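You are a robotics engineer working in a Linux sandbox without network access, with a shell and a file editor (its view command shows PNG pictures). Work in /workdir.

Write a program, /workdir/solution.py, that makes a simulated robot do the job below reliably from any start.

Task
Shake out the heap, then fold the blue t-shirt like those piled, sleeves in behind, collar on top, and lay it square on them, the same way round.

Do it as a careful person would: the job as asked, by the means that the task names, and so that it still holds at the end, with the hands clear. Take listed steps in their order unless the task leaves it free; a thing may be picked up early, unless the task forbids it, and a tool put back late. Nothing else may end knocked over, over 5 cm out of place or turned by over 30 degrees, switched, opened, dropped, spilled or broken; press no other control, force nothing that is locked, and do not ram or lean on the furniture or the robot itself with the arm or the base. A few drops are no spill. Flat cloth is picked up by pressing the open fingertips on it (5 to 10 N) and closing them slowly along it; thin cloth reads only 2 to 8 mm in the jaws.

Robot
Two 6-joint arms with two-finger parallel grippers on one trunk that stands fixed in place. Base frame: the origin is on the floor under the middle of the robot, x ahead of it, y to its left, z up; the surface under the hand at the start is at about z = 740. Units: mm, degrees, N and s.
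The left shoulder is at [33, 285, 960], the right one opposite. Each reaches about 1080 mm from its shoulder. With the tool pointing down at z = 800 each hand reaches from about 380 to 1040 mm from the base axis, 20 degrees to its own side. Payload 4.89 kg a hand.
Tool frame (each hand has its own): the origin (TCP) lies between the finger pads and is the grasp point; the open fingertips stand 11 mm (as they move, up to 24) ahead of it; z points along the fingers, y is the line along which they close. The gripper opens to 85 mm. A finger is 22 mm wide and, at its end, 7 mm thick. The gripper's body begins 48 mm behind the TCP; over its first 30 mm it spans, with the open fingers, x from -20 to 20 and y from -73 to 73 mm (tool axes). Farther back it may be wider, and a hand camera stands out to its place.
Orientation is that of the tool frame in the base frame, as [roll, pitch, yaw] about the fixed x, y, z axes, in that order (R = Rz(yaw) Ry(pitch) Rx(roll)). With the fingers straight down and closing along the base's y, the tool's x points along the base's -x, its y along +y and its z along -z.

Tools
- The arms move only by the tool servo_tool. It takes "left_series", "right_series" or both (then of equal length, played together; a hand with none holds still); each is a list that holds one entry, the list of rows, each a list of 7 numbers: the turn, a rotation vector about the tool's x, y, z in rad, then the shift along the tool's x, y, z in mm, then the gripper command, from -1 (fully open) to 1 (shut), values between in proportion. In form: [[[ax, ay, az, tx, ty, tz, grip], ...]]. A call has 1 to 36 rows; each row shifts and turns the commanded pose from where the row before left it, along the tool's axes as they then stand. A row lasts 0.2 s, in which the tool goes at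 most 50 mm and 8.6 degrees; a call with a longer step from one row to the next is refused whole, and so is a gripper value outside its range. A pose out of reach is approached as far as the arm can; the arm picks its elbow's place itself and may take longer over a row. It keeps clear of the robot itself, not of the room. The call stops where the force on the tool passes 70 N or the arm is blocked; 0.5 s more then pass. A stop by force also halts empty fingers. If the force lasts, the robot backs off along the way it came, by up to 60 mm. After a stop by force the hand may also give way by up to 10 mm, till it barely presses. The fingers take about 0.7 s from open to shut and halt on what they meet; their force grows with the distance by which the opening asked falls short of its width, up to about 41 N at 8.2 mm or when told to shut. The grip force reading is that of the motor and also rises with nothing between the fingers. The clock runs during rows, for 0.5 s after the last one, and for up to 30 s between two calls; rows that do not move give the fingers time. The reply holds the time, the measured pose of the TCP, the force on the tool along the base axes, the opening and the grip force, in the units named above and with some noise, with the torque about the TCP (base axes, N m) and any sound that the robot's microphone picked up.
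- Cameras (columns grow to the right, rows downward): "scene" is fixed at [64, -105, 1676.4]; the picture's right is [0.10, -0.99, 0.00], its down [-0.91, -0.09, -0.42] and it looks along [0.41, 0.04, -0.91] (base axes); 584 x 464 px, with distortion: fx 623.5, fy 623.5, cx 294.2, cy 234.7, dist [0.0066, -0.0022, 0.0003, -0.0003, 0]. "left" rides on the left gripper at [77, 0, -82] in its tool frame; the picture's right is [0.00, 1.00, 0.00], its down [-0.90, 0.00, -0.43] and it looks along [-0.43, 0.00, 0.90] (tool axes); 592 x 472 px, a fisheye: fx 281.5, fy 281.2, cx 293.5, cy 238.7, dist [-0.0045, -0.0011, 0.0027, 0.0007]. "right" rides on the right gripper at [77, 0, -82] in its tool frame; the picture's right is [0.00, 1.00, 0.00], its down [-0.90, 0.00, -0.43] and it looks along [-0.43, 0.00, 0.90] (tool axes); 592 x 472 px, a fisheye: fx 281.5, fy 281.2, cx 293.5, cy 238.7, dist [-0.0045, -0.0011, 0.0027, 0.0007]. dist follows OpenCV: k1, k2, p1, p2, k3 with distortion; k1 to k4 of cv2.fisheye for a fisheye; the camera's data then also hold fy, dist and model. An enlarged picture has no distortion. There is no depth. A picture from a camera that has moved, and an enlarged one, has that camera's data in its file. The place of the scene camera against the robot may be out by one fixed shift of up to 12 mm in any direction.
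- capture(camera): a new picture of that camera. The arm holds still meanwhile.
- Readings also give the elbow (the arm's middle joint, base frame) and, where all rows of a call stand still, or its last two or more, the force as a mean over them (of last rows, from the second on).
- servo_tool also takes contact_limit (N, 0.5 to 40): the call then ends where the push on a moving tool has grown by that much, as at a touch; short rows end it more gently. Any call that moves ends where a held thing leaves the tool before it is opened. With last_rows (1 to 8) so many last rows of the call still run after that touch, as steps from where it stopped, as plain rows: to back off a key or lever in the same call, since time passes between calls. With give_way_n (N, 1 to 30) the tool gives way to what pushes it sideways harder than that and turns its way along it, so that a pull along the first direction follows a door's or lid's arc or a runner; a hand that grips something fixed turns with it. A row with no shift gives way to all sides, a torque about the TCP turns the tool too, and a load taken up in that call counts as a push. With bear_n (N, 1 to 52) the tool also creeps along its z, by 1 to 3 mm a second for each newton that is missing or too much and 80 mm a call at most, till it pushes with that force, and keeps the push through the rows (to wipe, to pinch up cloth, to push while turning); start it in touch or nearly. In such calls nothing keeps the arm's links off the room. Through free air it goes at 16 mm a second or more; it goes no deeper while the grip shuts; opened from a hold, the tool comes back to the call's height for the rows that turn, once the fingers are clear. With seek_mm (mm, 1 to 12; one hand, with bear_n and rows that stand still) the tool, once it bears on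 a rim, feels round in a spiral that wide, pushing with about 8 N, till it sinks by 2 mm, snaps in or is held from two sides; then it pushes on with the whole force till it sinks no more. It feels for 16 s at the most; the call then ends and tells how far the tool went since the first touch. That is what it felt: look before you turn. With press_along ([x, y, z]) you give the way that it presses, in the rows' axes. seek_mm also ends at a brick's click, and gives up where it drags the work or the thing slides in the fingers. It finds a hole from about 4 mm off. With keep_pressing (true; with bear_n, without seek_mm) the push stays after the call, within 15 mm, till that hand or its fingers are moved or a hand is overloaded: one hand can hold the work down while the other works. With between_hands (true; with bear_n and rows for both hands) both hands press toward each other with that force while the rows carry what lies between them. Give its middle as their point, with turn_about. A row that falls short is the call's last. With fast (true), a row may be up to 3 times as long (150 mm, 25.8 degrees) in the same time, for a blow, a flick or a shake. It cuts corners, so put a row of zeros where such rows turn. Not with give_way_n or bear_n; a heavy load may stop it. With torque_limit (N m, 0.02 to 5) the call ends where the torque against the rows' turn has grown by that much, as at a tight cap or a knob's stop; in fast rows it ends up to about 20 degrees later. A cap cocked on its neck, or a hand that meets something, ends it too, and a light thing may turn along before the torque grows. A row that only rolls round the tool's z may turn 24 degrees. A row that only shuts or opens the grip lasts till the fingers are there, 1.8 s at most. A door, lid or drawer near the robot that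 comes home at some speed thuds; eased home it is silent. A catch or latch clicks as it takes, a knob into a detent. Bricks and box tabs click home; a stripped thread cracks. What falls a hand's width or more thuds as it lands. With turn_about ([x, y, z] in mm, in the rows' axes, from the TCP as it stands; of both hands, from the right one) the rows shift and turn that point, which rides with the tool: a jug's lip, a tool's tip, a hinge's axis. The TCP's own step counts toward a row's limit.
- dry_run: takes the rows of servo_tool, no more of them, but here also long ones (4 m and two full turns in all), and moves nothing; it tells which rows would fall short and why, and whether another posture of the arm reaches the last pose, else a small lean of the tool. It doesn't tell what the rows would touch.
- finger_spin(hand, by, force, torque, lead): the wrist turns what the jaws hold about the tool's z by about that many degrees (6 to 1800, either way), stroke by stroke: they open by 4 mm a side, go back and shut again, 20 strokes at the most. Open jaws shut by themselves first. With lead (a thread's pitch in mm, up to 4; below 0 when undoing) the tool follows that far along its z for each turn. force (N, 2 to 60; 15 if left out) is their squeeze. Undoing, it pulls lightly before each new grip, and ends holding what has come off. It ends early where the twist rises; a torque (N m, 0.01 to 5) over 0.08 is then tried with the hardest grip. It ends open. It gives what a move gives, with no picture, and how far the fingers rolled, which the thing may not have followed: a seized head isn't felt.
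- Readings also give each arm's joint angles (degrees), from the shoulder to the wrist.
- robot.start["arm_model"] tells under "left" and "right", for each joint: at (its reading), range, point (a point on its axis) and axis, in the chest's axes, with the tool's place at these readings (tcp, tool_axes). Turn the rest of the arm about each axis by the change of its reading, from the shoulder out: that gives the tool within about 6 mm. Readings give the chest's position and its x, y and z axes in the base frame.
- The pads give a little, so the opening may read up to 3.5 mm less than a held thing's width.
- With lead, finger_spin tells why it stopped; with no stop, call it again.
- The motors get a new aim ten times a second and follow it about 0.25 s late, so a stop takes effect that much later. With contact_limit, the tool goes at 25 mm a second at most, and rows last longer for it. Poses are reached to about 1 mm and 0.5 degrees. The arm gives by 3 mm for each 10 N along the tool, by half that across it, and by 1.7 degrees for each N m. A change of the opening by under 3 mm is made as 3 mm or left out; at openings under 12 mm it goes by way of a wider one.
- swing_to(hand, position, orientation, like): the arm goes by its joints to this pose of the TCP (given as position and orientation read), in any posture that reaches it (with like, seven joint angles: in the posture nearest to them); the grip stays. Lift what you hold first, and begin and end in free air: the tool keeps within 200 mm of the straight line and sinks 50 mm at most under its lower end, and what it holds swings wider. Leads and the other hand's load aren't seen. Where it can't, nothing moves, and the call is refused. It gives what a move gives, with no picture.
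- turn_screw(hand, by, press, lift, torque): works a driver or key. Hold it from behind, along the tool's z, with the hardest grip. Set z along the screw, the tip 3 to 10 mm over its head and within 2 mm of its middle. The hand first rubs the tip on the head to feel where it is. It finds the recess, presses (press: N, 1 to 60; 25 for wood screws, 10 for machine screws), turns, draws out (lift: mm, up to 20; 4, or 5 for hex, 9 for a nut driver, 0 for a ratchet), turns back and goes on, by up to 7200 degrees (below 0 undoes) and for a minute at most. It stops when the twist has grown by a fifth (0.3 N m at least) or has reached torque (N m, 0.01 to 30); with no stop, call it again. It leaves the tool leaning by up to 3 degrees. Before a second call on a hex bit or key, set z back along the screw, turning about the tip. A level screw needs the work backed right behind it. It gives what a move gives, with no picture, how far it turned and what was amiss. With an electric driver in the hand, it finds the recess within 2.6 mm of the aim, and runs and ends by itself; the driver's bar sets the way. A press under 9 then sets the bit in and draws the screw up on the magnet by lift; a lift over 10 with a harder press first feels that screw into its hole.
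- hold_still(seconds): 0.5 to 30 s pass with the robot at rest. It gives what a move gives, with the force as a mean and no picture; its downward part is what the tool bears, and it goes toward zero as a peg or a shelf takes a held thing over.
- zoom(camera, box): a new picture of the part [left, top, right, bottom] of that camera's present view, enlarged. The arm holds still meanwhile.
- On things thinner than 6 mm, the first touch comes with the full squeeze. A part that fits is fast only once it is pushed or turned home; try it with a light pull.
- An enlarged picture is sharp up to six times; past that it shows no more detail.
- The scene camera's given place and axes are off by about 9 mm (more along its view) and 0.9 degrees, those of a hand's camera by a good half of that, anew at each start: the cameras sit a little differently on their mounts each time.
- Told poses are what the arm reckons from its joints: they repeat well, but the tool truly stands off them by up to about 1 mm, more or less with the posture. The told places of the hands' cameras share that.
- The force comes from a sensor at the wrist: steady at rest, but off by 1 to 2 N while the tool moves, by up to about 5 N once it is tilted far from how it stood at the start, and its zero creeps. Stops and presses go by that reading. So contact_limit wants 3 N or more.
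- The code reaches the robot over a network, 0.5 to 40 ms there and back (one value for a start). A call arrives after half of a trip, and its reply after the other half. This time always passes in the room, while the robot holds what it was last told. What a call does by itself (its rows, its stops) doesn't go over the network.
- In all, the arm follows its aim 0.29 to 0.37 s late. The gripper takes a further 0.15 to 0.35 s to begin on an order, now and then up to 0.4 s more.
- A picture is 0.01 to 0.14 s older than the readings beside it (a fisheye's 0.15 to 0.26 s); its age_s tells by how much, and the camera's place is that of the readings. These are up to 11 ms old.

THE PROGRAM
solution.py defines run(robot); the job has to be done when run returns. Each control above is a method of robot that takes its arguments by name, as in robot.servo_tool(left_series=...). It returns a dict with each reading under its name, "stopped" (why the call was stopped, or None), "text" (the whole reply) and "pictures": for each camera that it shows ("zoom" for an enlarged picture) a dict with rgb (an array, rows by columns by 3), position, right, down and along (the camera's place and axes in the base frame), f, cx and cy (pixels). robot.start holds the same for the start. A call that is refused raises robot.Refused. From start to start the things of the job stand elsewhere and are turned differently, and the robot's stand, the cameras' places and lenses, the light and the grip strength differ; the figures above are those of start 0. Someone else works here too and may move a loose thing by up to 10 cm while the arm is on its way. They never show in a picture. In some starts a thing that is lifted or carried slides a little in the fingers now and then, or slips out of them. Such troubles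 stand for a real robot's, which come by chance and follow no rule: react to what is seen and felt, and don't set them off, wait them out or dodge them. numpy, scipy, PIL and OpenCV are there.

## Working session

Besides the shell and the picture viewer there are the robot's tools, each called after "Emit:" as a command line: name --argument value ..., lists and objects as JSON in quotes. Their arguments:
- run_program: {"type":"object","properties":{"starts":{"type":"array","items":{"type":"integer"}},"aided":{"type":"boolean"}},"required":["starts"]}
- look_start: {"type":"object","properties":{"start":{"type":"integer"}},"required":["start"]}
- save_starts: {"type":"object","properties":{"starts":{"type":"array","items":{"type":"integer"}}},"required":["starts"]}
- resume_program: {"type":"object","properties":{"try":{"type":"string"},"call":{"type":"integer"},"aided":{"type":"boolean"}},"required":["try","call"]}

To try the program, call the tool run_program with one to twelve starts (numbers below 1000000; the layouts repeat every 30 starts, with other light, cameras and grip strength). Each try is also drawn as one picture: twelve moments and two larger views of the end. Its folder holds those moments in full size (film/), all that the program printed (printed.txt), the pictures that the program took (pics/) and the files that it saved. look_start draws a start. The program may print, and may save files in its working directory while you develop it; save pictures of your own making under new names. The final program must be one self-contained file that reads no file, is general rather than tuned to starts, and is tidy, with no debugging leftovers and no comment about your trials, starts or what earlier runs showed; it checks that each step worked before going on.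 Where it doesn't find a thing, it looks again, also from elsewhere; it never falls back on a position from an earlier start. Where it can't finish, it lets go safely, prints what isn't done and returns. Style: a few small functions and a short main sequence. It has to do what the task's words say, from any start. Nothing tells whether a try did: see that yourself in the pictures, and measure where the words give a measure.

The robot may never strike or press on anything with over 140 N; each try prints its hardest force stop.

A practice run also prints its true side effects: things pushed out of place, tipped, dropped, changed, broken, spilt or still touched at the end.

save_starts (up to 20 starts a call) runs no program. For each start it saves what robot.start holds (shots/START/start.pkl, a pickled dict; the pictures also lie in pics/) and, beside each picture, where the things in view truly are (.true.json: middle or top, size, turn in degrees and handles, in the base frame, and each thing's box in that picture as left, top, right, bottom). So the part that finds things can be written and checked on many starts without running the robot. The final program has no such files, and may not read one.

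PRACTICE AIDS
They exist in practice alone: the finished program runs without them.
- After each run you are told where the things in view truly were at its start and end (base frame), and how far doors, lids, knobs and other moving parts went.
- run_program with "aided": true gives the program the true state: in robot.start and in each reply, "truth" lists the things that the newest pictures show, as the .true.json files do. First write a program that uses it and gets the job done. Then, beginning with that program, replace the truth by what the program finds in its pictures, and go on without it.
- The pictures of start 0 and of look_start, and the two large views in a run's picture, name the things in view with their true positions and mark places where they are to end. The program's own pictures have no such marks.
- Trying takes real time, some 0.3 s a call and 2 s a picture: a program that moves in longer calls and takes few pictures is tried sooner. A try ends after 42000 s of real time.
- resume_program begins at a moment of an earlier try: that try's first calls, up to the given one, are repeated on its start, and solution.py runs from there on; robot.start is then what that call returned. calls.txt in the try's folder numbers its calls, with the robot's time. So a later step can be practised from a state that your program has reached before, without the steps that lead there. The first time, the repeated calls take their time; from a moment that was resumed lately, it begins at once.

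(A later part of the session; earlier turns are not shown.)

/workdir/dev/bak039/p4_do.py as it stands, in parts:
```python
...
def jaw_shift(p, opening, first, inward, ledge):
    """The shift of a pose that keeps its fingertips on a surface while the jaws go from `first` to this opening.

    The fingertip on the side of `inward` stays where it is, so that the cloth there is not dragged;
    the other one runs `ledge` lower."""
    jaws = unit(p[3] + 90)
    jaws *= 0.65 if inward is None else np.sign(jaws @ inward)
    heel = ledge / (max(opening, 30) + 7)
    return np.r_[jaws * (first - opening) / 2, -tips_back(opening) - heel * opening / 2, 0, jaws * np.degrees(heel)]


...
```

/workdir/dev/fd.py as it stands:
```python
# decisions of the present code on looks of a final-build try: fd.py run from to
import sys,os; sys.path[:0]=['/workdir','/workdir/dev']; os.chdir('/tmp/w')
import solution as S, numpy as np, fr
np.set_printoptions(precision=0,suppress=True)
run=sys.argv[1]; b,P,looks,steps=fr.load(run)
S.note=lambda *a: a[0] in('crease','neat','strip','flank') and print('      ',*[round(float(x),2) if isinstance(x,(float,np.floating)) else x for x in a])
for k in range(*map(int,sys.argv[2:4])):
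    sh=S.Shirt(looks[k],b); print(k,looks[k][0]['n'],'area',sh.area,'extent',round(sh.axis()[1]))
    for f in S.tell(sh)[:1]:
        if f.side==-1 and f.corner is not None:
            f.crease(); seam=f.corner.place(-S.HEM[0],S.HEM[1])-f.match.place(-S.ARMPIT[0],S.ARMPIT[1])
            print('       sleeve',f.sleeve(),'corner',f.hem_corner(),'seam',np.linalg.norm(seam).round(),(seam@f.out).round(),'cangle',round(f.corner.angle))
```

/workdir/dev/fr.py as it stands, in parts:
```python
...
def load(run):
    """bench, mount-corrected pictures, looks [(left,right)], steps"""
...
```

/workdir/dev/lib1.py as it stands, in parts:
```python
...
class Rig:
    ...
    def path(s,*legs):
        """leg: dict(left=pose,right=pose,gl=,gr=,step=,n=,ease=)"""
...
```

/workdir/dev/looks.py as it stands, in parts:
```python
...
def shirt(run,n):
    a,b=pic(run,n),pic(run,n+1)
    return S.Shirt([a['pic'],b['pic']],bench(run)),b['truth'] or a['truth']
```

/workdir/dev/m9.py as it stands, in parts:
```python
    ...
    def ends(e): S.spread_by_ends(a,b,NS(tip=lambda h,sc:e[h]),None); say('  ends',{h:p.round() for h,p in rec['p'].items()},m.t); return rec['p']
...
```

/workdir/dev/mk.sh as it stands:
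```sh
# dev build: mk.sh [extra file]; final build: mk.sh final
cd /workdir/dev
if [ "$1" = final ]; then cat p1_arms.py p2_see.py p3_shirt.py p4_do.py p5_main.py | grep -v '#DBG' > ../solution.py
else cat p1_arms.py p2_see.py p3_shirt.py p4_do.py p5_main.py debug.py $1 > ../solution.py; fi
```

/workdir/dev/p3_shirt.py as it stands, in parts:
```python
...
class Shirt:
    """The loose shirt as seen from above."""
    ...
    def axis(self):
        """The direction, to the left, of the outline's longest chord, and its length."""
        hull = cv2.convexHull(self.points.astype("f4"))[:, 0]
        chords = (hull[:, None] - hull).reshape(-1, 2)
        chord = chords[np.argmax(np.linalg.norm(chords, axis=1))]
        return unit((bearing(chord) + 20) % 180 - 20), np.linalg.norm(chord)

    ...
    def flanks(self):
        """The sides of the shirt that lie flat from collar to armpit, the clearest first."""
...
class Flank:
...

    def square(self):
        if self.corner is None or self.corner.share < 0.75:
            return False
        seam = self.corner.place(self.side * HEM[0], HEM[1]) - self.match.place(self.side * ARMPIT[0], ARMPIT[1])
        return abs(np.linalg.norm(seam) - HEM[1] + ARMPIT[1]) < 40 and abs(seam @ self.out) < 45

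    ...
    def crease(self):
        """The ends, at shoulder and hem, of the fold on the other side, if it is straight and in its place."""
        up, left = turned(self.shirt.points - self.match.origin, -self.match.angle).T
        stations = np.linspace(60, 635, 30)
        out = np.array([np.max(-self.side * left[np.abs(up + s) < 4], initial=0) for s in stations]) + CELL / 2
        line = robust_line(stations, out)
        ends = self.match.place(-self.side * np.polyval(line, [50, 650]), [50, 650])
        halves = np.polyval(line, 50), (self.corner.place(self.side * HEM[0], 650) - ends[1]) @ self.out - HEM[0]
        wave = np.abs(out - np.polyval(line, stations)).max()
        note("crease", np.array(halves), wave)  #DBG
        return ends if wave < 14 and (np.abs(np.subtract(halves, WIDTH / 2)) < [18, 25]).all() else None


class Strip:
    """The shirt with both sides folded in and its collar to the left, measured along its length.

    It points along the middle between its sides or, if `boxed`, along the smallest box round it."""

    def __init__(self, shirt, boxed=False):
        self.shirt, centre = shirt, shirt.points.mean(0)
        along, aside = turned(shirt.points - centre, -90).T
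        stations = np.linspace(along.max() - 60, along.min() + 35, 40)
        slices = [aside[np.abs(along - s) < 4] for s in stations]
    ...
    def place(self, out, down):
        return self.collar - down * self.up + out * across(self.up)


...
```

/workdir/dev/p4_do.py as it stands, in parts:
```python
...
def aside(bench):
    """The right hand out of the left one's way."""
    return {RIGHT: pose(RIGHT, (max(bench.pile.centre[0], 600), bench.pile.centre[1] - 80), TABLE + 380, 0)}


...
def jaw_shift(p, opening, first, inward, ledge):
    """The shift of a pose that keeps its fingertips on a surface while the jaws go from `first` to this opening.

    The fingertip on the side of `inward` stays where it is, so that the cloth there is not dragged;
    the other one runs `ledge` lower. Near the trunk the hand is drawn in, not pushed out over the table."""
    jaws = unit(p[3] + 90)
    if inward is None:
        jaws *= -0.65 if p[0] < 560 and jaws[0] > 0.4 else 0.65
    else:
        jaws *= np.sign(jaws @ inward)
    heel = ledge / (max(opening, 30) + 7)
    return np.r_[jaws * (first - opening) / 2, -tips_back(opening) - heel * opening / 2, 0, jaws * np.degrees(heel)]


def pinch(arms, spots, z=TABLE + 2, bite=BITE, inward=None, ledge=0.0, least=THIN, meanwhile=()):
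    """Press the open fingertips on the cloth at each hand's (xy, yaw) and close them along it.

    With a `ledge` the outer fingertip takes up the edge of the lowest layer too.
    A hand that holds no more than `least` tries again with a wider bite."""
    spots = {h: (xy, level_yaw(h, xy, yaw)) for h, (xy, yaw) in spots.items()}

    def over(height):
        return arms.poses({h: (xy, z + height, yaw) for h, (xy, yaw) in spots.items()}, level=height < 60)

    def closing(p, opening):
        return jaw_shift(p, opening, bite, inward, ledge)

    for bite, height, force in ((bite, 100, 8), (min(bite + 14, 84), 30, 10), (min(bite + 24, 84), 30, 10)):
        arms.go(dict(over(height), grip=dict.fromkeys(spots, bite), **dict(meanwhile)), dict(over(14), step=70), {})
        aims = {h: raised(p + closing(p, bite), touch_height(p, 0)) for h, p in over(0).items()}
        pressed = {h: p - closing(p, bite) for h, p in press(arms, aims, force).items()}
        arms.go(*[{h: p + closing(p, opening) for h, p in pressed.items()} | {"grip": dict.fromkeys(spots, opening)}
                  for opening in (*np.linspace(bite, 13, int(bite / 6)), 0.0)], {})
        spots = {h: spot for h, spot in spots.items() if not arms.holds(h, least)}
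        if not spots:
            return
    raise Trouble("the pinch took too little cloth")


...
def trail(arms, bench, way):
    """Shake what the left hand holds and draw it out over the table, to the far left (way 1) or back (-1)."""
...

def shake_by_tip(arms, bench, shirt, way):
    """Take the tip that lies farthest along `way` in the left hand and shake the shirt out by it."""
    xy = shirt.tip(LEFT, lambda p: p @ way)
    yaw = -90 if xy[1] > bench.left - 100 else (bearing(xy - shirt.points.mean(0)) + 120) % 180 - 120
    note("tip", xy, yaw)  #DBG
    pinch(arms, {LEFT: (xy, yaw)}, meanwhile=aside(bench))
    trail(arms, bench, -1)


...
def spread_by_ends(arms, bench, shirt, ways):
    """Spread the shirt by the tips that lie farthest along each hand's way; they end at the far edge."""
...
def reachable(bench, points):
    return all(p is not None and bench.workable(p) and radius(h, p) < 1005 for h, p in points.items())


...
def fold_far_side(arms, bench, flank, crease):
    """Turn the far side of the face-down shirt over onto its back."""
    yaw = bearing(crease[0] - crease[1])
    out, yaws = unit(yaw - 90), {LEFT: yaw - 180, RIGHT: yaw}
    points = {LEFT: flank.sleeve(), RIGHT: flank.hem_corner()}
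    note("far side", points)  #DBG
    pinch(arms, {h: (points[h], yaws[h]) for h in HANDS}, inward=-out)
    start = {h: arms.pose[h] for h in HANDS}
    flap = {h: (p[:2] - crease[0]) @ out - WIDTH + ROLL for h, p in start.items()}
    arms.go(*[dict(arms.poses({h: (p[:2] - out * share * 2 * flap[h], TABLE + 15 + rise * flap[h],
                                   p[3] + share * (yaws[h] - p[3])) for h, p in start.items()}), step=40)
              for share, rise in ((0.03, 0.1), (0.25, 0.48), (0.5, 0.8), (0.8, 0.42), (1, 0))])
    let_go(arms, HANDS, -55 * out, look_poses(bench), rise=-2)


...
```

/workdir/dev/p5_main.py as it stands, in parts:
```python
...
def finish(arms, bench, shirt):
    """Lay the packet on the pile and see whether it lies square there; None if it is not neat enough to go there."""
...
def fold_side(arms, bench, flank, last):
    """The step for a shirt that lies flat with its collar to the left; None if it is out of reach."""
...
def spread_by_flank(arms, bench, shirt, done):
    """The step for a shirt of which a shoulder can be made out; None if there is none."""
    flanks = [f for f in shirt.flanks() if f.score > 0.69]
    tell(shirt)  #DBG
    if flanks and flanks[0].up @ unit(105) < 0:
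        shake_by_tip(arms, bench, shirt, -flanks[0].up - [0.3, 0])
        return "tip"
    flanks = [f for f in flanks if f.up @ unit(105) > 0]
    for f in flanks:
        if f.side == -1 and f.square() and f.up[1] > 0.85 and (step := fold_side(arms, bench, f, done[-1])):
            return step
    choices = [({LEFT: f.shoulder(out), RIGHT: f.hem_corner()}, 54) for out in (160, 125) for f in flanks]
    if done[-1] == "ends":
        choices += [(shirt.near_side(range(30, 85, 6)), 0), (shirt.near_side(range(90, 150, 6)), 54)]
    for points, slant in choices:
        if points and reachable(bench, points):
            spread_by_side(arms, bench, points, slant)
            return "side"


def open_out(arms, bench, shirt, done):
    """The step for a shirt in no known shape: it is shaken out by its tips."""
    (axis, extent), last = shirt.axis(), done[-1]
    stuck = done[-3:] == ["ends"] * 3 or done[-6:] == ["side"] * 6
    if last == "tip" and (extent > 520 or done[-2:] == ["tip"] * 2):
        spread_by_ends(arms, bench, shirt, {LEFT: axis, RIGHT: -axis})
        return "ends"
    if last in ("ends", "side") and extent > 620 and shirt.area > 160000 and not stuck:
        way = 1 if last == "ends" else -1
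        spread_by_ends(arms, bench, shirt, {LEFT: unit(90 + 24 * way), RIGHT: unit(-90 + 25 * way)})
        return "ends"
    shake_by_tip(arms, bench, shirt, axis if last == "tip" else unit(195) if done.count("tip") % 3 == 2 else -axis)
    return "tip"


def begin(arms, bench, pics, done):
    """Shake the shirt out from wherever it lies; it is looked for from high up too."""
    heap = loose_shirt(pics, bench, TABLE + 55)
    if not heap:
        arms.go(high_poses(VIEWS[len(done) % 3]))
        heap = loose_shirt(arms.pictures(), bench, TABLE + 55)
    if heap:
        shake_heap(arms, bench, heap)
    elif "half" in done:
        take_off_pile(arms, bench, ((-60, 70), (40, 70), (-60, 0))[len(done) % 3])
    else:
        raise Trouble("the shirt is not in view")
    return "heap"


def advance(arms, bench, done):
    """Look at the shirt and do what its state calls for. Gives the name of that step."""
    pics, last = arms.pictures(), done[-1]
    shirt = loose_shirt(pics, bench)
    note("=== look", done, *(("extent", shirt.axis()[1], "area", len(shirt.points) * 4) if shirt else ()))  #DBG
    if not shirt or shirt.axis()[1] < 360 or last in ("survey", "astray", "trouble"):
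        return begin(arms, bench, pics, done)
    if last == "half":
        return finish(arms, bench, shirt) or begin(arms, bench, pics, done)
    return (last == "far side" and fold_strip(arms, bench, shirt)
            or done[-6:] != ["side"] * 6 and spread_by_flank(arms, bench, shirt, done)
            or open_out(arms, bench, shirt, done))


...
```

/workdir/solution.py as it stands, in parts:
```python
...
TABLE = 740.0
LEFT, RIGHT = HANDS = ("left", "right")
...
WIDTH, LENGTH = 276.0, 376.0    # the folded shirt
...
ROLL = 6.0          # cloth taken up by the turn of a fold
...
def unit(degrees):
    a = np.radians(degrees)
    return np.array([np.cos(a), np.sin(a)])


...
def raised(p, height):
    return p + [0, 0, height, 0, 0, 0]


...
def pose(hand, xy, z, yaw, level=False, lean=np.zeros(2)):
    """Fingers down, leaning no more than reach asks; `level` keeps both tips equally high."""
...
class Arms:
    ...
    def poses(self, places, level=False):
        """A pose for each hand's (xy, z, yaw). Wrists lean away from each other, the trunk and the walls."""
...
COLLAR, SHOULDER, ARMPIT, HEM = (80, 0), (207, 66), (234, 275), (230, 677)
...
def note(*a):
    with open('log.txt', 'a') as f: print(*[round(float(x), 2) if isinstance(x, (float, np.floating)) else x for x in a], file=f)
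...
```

```bash
cd /workdir; mkdir -p dev/bak040; cp dev/p?_*.py dev/bak040/; python - <<'E'
def sub(p,*pairs):
    s=open(p).read()
    for a,b in pairs:
        assert s.count(a)==1,(p,a,s.count(a)); s=s.replace(a,b)
    open(p,'w').write(s)
sub('dev/p3_shirt.py',
('''        halves = np.polyval(line, 50), (self.corner.place(self.side * HEM[0], 650) - ends[1]) @ self.out - HEM[0]
''','''        halves = (np.polyval(line, 50) - collar_middle(up, -self.side * left, np.polyval(line, 50) - WIDTH / 2),
                  (self.corner.place(self.side * HEM[0], 650) - ends[1]) @ self.out - HEM[0])
'''),
('''        note("crease", np.array(halves), wave)  #DBG''','''        note("crease", np.array(halves), wave, "by flank", np.polyval(line, 50))  #DBG'''),
('''class Strip:
''','''def collar_middle(up, aside, due):
    """Midway between the collar's two tips, sought either side of `due`; 0 if they don't stand out there."""
    tips = [aside[np.argsort(np.where(np.abs(aside - due - out) < 50, up, -np.inf))[-8:]].mean() for out in (-75, 75)]
    note("tips", tips[1] - tips[0], np.mean(tips))  #DBG
    return np.mean(tips) if 120 < tips[1] - tips[0] < 180 and abs(np.mean(tips)) < 42 else 0.0


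class Strip:
'''))
sub('dev/p4_do.py',
('''    the other one runs `ledge` lower. Near the trunk the hand is drawn in, not pushed out over the table."""
    jaws = unit(p[3] + 90)
    if inward is None:
        jaws *= -0.65 if p[0] < 560 and jaws[0] > 0.4 else 0.65
    else:
        jaws *= np.sign(jaws @ inward)
''','''    the other one runs `ledge` lower."""
    jaws = unit(p[3] + 90)
    jaws *= 0.65 if inward is None else np.sign(jaws @ inward)
'''),
('''        arms.go(*[{h: p + closing(p, opening) for h, p in pressed.items()} | {"grip": dict.fromkeys(spots, opening)}
                  for opening in (*np.linspace(bite, 13, int(bite / 6)), 0.0)], {})
''','''        try:
            arms.go(*[{h: p + closing(p, opening) for h, p in pressed.items()} | {"grip": dict.fromkeys(spots, opening)}
                      for opening in (*np.linspace(bite, 13, int(bite / 6)), 0.0)], {})
        except Trouble as why:
            print("Shutting the fingers where they stand:", why)
            arms.go({h: raised(arms.pose[h], 2) for h in spots} | {"grip": dict.fromkeys(spots, 0.0)}, {}, {})
'''),
('''    flap = {h: (p[:2] - crease[0]) @ out - WIDTH + ROLL for h, p in start.items()}
    arms.go(*[dict(arms.poses({h: (p[:2] - out * share * 2 * flap[h], TABLE + 15 + rise * flap[h],
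''','''    flap = {h: (p[:2] - crease[0]) @ out - WIDTH + {LEFT: 2, RIGHT: ROLL}[h] for h, p in start.items()}
    landing = {LEFT: TABLE + 19, RIGHT: TABLE + 15}
    arms.go(*[dict(arms.poses({h: (p[:2] - out * share * 2 * flap[h], landing[h] + rise * flap[h],
'''))
sub('dev/p5_main.py',
('''    flanks = [f for f in shirt.flanks() if f.score > 0.69]
''','''    flanks = [f for f in shirt.flanks() if f.score > (0.6 if done[-1] == "side" and f.far() else 0.69)]
'''),
('''        if f.side == -1 and f.square() and f.up[1] > 0.85 and (step := fold_side(arms, bench, f, done[-1])):
            return step
''','''        if f.far() and f.score > 0.69 and f.square() and (step := fold_side(arms, bench, f, done[-1])):
            return step
'''),
('''    for points, slant in choices:
        if points and reachable(bench, points):''','''    for points, slant in choices:
        if done[-4:] != ["side"] * 4 and points and reachable(bench, points):'''),
('''    stuck = done[-3:] == ["ends"] * 3 or done[-6:] == ["side"] * 6
''','''    stuck = done[-3:] == ["ends"] * 3 or done[-3:].count("side") > 1
'''))
sub('dev/p3_shirt.py',('''    def square(self):
''','''    def far(self):
        """Whether this is the far side of a shirt whose collar lies to the left."""
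        return self.side == -1 and self.up[1] > 0.85

    def square(self):
'''))
E
sh dev/mk.sh; cat > dev/t30.py <<'E'
import sys,os; sys.path[:0]=['/workdir','/workdir/dev']; os.chdir('/tmp/w')
import solution as S, numpy as np, fr, looks as L
np.set_printoptions(precision=0,suppress=True)
out=[]
S.note=lambda *a: a[0] in('crease','tips') and out.extend(round(float(x),1) if isinstance(x,(float,np.floating)) else x for x in a)
def go(tag,sh):
    out.clear(); f=sh.flanks()[0]
    if f.far() and f.corner is not None: r=f.crease(); print(tag,round(f.score,2),*out,r is not None)
for pat in('030*','031*','039*'):
    for run,n,last in L.looks(pat):
        if f"'near side'] ext" in open(f'/workdir/runs/{run}/log.txt').read().split(f'#{n+1} cap right')[1].split('\n')[1]: go(run,L.shirt(run,n)[0])
for run,ks in(('138',(7,9,11,13)),('137',(25,)),('133',(6,8,10,19)),('124',(6,8)),('126',(6,)),('147',(6,))):
    b,P,looks,steps=fr.load('040_start'+run)
    for k in ks: go(f'{run}:{k}',S.Shirt(looks[k],b))
E
python dev/t30.py & python dev/fd.py 040_start138 19 25 > /tmp/a.txt; wait; cat /tmp/a.txt
```

```text
030_start61 0.98 tips 150.0 -0.1 crease [137. 145.] 2.1 by flank 137.2 True
030_start69 0.98 tips 150.5 0.3 crease [142. 131.] 4.4 by flank 142.6 True
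030_start74 0.95 tips 152.7 2.1 crease [142. 133.] 10.2 by flank 143.8 True
030_start86 0.95 tips 148.1 -0.7 crease [140. 136.] 8.2 by flank 139.0 True
031_start114 0.95 tips 151.3 -0.8 crease [153. 135.] 5.0 by flank 152.0 True
031_start118 0.98 tips 146.0 -3.5 crease [137. 134.] 2.1 by flank 133.2 True
031_start62 0.97 tips 150.0 0.9 crease [145. 140.] 3.4 by flank 145.5 True
031_start70 0.99 tips 148.0 0.7 crease [129. 141.] 7.0 by flank 129.3 True
031_start80 0.98 tips 146.7 -1.2 crease [145. 150.] 4.5 by flank 143.7 True
039_start125 0.95 tips 147.6 -1.5 crease [137. 137.] 6.0 by flank 135.3 True
039_start128 0.98 tips 147.2 -0.3 crease [145. 125.] 4.7 by flank 144.2 True
039_start131 0.92 tips 147.9 1.1 crease [139. 137.] 5.3 by flank 139.8 True
039_start136 0.92 tips 147.0 -4.2 crease [143. 149.] 1.9 by flank 138.3 True
039_start141 0.91 tips 152.0 2.3 crease [131. 143.] 4.7 by flank 133.5 True
039_start143 0.97 tips 151.5 -1.4 crease [138. 137.] 3.9 by flank 136.4 True
138:7 0.85 tips 139.7 -26.1 crease [129. 148.] 9.6 by flank 102.5 True
138:9 0.85 tips 137.1 -20.0 crease [142. 170.] 7.4 by flank 121.5 False
138:11 0.79 tips 129.4 -25.4 crease [136. 145.] 8.0 by flank 110.5 True
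138:13 0.7 tips 126.2 -32.2 crease [131. 164.] 7.9 by flank 99.1 False
137:25 0.9 tips 138.3 -5.0 crease [132. 150.] 3.0 by flank 127.1 True
133:6 0.99 tips 152.3 -0.1 crease [141. 114.] 11.1 by flank 141.1 True
133:8 0.89 tips 148.9 9.8 crease [ 94. 111.] 3.6 by flank 104.0 False
133:10 0.96 tips 150.0 -1.3 crease [142. 127.] 4.6 by flank 140.7 True
133:19 0.98 tips 150.1 -0.1 crease [142. 116.] 5.7 by flank 141.8 True
124:6 0.92 tips 149.0 -1.3 crease [145. 148.] 3.6 by flank 143.3 True
124:8 0.95 tips 152.8 -1.9 crease [146. 152.] 9.1 by flank 144.4 True
126:6 0.97 tips 150.6 0.9 crease [141. 145.] 5.0 by flank 141.7 True
147:6 0.96 tips 144.7 -1.3 crease [129. 149.] 6.7 by flank 127.5 True
19 229 area 272780.0 extent 717
       flank -1 score 0.87 share 0.93 [537. 452.] 77.28 corner 1.0 False letters 2392.0
       flank 1 score 0.71 share 0.88 [552. 450.] 83.42 corner 1.0 True letters 2392.0
       crease [185. 173.] 35.8 by flank 197.27
       sleeve [782. 217.] corner [ 638. -208.] seam 361.0 28.0 cangle 87
20 240 area 280620.0 extent 737
       flank -1 score 0.74 share 0.77 [485. 484.] 88.11 corner 1.0 False letters 0.0
       flank 1 score 0.63 share 0.79 [643. 457.] 73.8 corner 1.0 False letters 0.0
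       crease [146. 253.] 9.58 by flank 141.67
       sleeve [769. 300.] corner [ 742. -144.] seam 363.0 65.0 cangle 100
21 251 area 269792.0 extent 738
       flank -1 score 0.79 share 0.93 [488. 468.] 90.72 corner 1.0 False letters 1180.0
       flank 1 score 0.49 share 0.49 [760. 351.] 43.02 corner 0.17 False letters 636.0
       crease [146. 252.] 7.1 by flank 147.09
       sleeve None corner [ 734. -142.] seam 353.0 22.0 cangle 97
22 262 area 261632.0 extent 726
       flank -1 score 0.75 share 0.91 [509. 453.] 86.88 corner 1.0 False letters 0.0
       flank 1 score 0.64 share 0.81 [665. 420.] 70.81 corner 1.0 False letters 0.0
       crease [165. 239.] 9.52 by flank 153.83
       sleeve None corner [ 722. -168.] seam 350.0 31.0 cangle 91
23 274 area 267084.0 extent 713
       flank -1 score 0.75 share 0.86 [463. 471.] 94.39 corner 1.0 False letters 860.0
       flank 1 score 0.7 share 0.88 [647. 450.] 72.85 corner 1.0 False letters 624.0
       crease [121. 272.] 12.78 by flank 120.63
       sleeve None corner [ 746. -116.] seam 348.0 25.0 cangle 102
24 285 area 261504.0 extent 716
       flank 1 score 0.58 share 0.72 [643. 424.] 71.65 corner 1.0 False letters 0.0
       flank -1 score 0.57 share 0.53 [345. 436.] 108.57 corner 1.0 True letters 0.0
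```

```bash
cd /workdir; python - <<'E'
def sub(p,*pairs):
    s=open(p).read()
    for a,b in pairs:
        assert s.count(a)==1,(p,a,s.count(a)); s=s.replace(a,b)
    open(p,'w').write(s)
sub('dev/p4_do.py',
('''def shake_by_tip(arms, bench, shirt, way):
    """Take the tip that lies farthest along `way` in the left hand and shake the shirt out by it."""
''','''def shake_by_tip(arms, bench, shirt, way, course=-1):
    """Take the tip that lies farthest along `way` in the left hand, shake the shirt out by it and trail it."""
'''),
('''meanwhile=aside(bench))
    trail(arms, bench, -1)
''','''meanwhile=aside(bench))
    trail(arms, bench, course)
'''))
s=open('dev/p5_main.py').read(); a=s.index('def open_out('); b=s.index('def begin(')
s=s[:a]+'''def start_over(arms, bench, shirt):
    """Hang the shirt from its left end, where the collar should be, so that its folds and twists fall out."""
    shake_by_tip(arms, bench, shirt, unit(90), 1)
    return "heap"


def open_out(arms, bench, shirt, done):
    """The step for a shirt in no known shape: it is shaken out by its tips."""
    (axis, extent), last = shirt.axis(), done[-1]
    stuck = done[-3:] == ["ends"] * 3 or done[-3:].count("side") > 1
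    if last == "tip" and (extent > 520 or done[-2:] == ["tip"] * 2):
        spread_by_ends(arms, bench, shirt, {LEFT: axis, RIGHT: -axis})
        return "ends"
    if last in ("ends", "side") and extent > 620 and shirt.area > 160000 and not stuck:
        way = 1 if last == "ends" else -1
        spread_by_ends(arms, bench, shirt, {LEFT: unit(90 + 24 * way), RIGHT: unit(-90 + 25 * way)})
        return "ends"
    if last in ("heap", "tip"):
        shake_by_tip(arms, bench, shirt, axis if last == "tip" else -axis)
        return "tip"
    return start_over(arms, bench, shirt)


'''+s[b:]
open('dev/p5_main.py','w').write(s)
sub('dev/p5_main.py',
('done[-4:] != ["side"] * 4 and','done[-3:] != ["side"] * 3 and'),
('return finish(arms, bench, shirt) or begin(arms, bench, pics, done)','return finish(arms, bench, shirt) or start_over(arms, bench, shirt)'))
E
sh dev/mk.sh; cat dev/m9.py | head -90
```

```text
# kinematic check of all handling steps on every layout, with made-up cloth
import sys,os,glob,pickle; sys.path[:0]=['/workdir','/workdir/dev']; os.chdir('/tmp')
import solution as S, numpy as np, types
from mock import Mock
S.press=lambda arms,aims,f:(arms.go(aims),aims)[1]
S.snap=lambda *a:0
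S.note=lambda *a:0
S.Arms.holds=lambda s,h,least=0: s.opening[h]==0
NS=types.SimpleNamespace
PILE=S.Pile
def bench(s):
    S.Pile=PILE; return pickle.load(open(f'/workdir/dev/cache/bench{s}.pkl','rb'))
def strip(collar,up,L):
    st=NS(length=L,up=up,collar=collar,widths=np.array([280,280]),place=lambda o,d:collar-d*up+o*S.across(up))
    st.shirt=NS(last_cloth=lambda p,u,i:p+u*(80-i)); return st
S.Arms.pictures=lambda s:0
def stretch(self,most):
    self.go(self.to(self.centre - S.unit(self.angle) * (self.true-self.span) / 2, span=self.true))
S.Hold.stretch=stretch
rec={}
old=S.let_go
def let_go(arms,hands,slide,*after,**k):
    rec['p']={h:arms.pose[h][:2].copy() for h in hands}; old(arms,hands,slide,*after,**k)
S.let_go=let_go
oldp=S.pinch
def pinch(arms,spots,*a,**k):
    oldp(arms,spots,*a,**k)
    if V: print('     pinch',{h:(S.np.round(arms.pose[h]).astype(int).tolist(),round(spots[h][1]),round(S.radius(h,spots[h][0]))) for h in spots})
S.pinch=pinch
V='v' in sys.argv[1] if __name__=='__main__' else 0
def say(*a):
    if V: print(*a)
if __name__=='__main__':
  what=sys.argv[1]
  for s in map(int,sys.argv[2:]):
   try:
    b=bench(s); m=Mock(s); m.bench=b; a=S.Arms(S.Logged(m)); a.corner=np.array([b.far,b.left]); print('==',s,b.near,b.far,b.left,round(b.pile.left))
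    a.go({h: S.pose(h, (540, 260 * S.SIDE[h]), S.TABLE + 460, 0) for h in S.HANDS}); a.go(S.look_poses(b)); pl=b.pile.left
    P=b.pile; S.Pile=lambda *a:P
    def ends(e): S.spread_by_ends(a,b,NS(tip=lambda h,sc:e[h]),None); say('  ends',{h:p.round() for h,p in rec['p'].items()},m.t); return rec['p']
    if 'h' in what:
        heap=[t for t in m.start['truth'] if 'works' in t['name']][0]
        c=np.mean(np.array(heap['own_corners'])[:,:2],0) if 'own_corners' in heap else None
        a.go({h: S.pose(h, (540, 260 * S.SIDE[h]), S.TABLE + 460, 0) for h in S.HANDS}); a.go(S.aside(b))
        for yaw in (90,-90): a.go(S.above('left',np.array(heap.get('middle',c))[:2],yaw))
        a.go({'left':S.look_poses(b)['left']})
        for yaw in (-90,90): a.go(S.above('right',P.centre,yaw))
        a.go(S.look_poses(b))
        S.shake_heap(a,b,NS(middle=lambda:c)); say('  heap',c.round(),m.t)
        tipxy=np.array([max(b.near+170,450),pl+170])*.8+.2*rec['p']['left']
        S.shake_by_tip(a,b,NS(tip=lambda h,sc:tipxy,points=((tipxy+rec['p']['left'])/2)[None]),None); say('  tip',tipxy.round(),m.t)
        S.Hold.true=760
        p=ends({'right':rec['p']['left'].copy(),'left':np.array([min(b.far-110,900),b.left-90])})
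        p=ends({'right':p['right']-[5,0],'left':p['left']-[250,0]})
        S.Hold.true=650; t=m.t
        q=p['right']*.41+p['left']*.59-[410,0]; q[0]=max(q[0],b.near+22,345)
        S.spread_by_side(a,b,{'right':p['right']-[5,0],'left':q},54); say('   -> side',{h:q.round() for h,q in rec['p'].items()},round(m.t-t,1))
        S.spread_by_side(a,b,{'left':p['left']-[130,0],'right':np.array([max(p['right'][0]-400,b.near+30,350),p['right'][1]+170])}); say('   -> side H',round(m.t-t,1))
    if 'f' in what:
        S.Hold.true=645; t=m.t; xc=max(b.near+48,350); y,sp=S.berth(b,645)
        S.spread_by_side(a,b,{'left':np.array([xc+300,y+310]),'right':np.array([xc+340,y-310])},0,np.array([-1.,0])); p=rec['p']
        say('   -> near side',{h:q.round() for h,q in p.items()},round(m.t-t,1)); t=m.t
        collar=p['left']+[113,45]; place=lambda o,d:collar-np.stack([o,d],-1)
        F=NS(match=NS(place=place),side=-1,shirt=NS(depth=np.full(S.GRID.shape[:2],50),bench=b),hem_corner=lambda:place(-214,661))
        F.sleeve=lambda:S.Flank.sleeve(F)
        S.fold_far_side(a,b,F,place(np.array([138,138]),np.array([50,650])))
        say('   -> far side',F.sleeve()-collar,round(m.t-t,1)); t=m.t
        def col(start,up): rec['c']=start+200*up; return rec['c']
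        S.Shirt=lambda *a:NS(neck=col)
        S.fold_in_half(a,b,strip(collar,S.unit(90),684))
        say('   -> half',rec['c'].round(),round(m.t-t,1)); t=m.t
        a.go(S.above('right', P.centre, -90), S.above('left', rec['c']-[0,130], -90))
        def top(pic,pile): return NS(pile=P,angle=P.angle,short=25,in_place=lambda s:1,curl=lambda s:99,flat=lambda:1,place=lambda u,l:P.centre+S.turned([u-25,l],P.angle))
        S.Top=top; S.Arms.picture=lambda s,c:0
        pk=strip(rec['c'],S.unit(90),370); pk.hem=78; S.smooth(a,S.lay_on_pile(a,b,pk),pk); say('   -> pile',round(m.t-t,1))
        a.go(S.above('right',P.centre,90)); a.go({'right': S.pose('right', P.centre + [90, -200], S.TABLE + 170, 90)}); a.go(S.look_poses(b))
        for sh in ((-60, 70), (40, 70), (-60, 0)): S.take_off_pile(a,b,sh)
   except S.Trouble as e: print('   TROUBLE',e)
```

```bash
cd /workdir; ls; ls dev; cat dev/mk.sh; wc -l dev/p*.py; nproc; uptime
```

```text
dev
out
pics
runs
shots
solution.py
start0
bak028
bak030
bak031
bak039
bak040
cache
debug.py
e1.py
e10.py
e11.py
e2.py
e3.py
e4.py
e5.py
e6.py
e7.py
e8.py
e9.py
fd.py
fr.py
fv.py
gap.py
gap2.py
geo.py
k1.py
k2.py
kin.py
lay.py
layouts.py
lib0.py
lib1.py
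lint.py
looks.py
m2.py
m3.py
m4.py
m5.py
m6.py
m7.py
m8.py
m9.py
mall.sh
mk.sh
mkr.sh
mock.py
mont.py
mont2.py
mr.py
old_p1c.py
old_p1d.py
old_p3c.py
old_p3d.py
old_p3e.py
old_p4.py
old_p4b.py
old_p4c.py
old_p4d.py
old_p4e.py
old_p4f.py
old_p4g.py
p1_arms.py
p2_see.py
p3_shirt.py
p4_do.py
p5_main.py
pk.py
r0.py
r1.py
r2.py
r3.py
r4.py
r5.py
r6.py
show.py
sol_021.py
sol_040.py
st.py
t1.py
t10.py
t11.py
t12.py
t13.py
t14.py
t15.py
t16.py
t17.py
t18.py
t19.py
t2.py
t20.py
t21.py
t22.py
t23.py
t24.py
t25.py
t26.py
t27.py
t28.py
t29.py
t3.py
t30.py
t4.py
t5.py
t6.py
t7.py
t8.py
t9.py
tc.py
tv.py
v.py
vv.py
# dev build: mk.sh [extra file]; final build: mk.sh final
cd /workdir/dev
if [ "$1" = final ]; then cat p1_arms.py p2_see.py p3_shirt.py p4_do.py p5_main.py | grep -v '#DBG' > ../solution.py
else cat p1_arms.py p2_see.py p3_shirt.py p4_do.py p5_main.py debug.py $1 > ../solution.py; fi
  212 dev/p1_arms.py
  242 dev/p2_see.py
  238 dev/p3_shirt.py
  436 dev/p4_do.py
  153 dev/p5_main.py
   25 dev/pk.py
 1306 total
2
 10:26:13 up 1 day,  7:47,  0 users,  load average: 0.10, 0.17, 0.09
```

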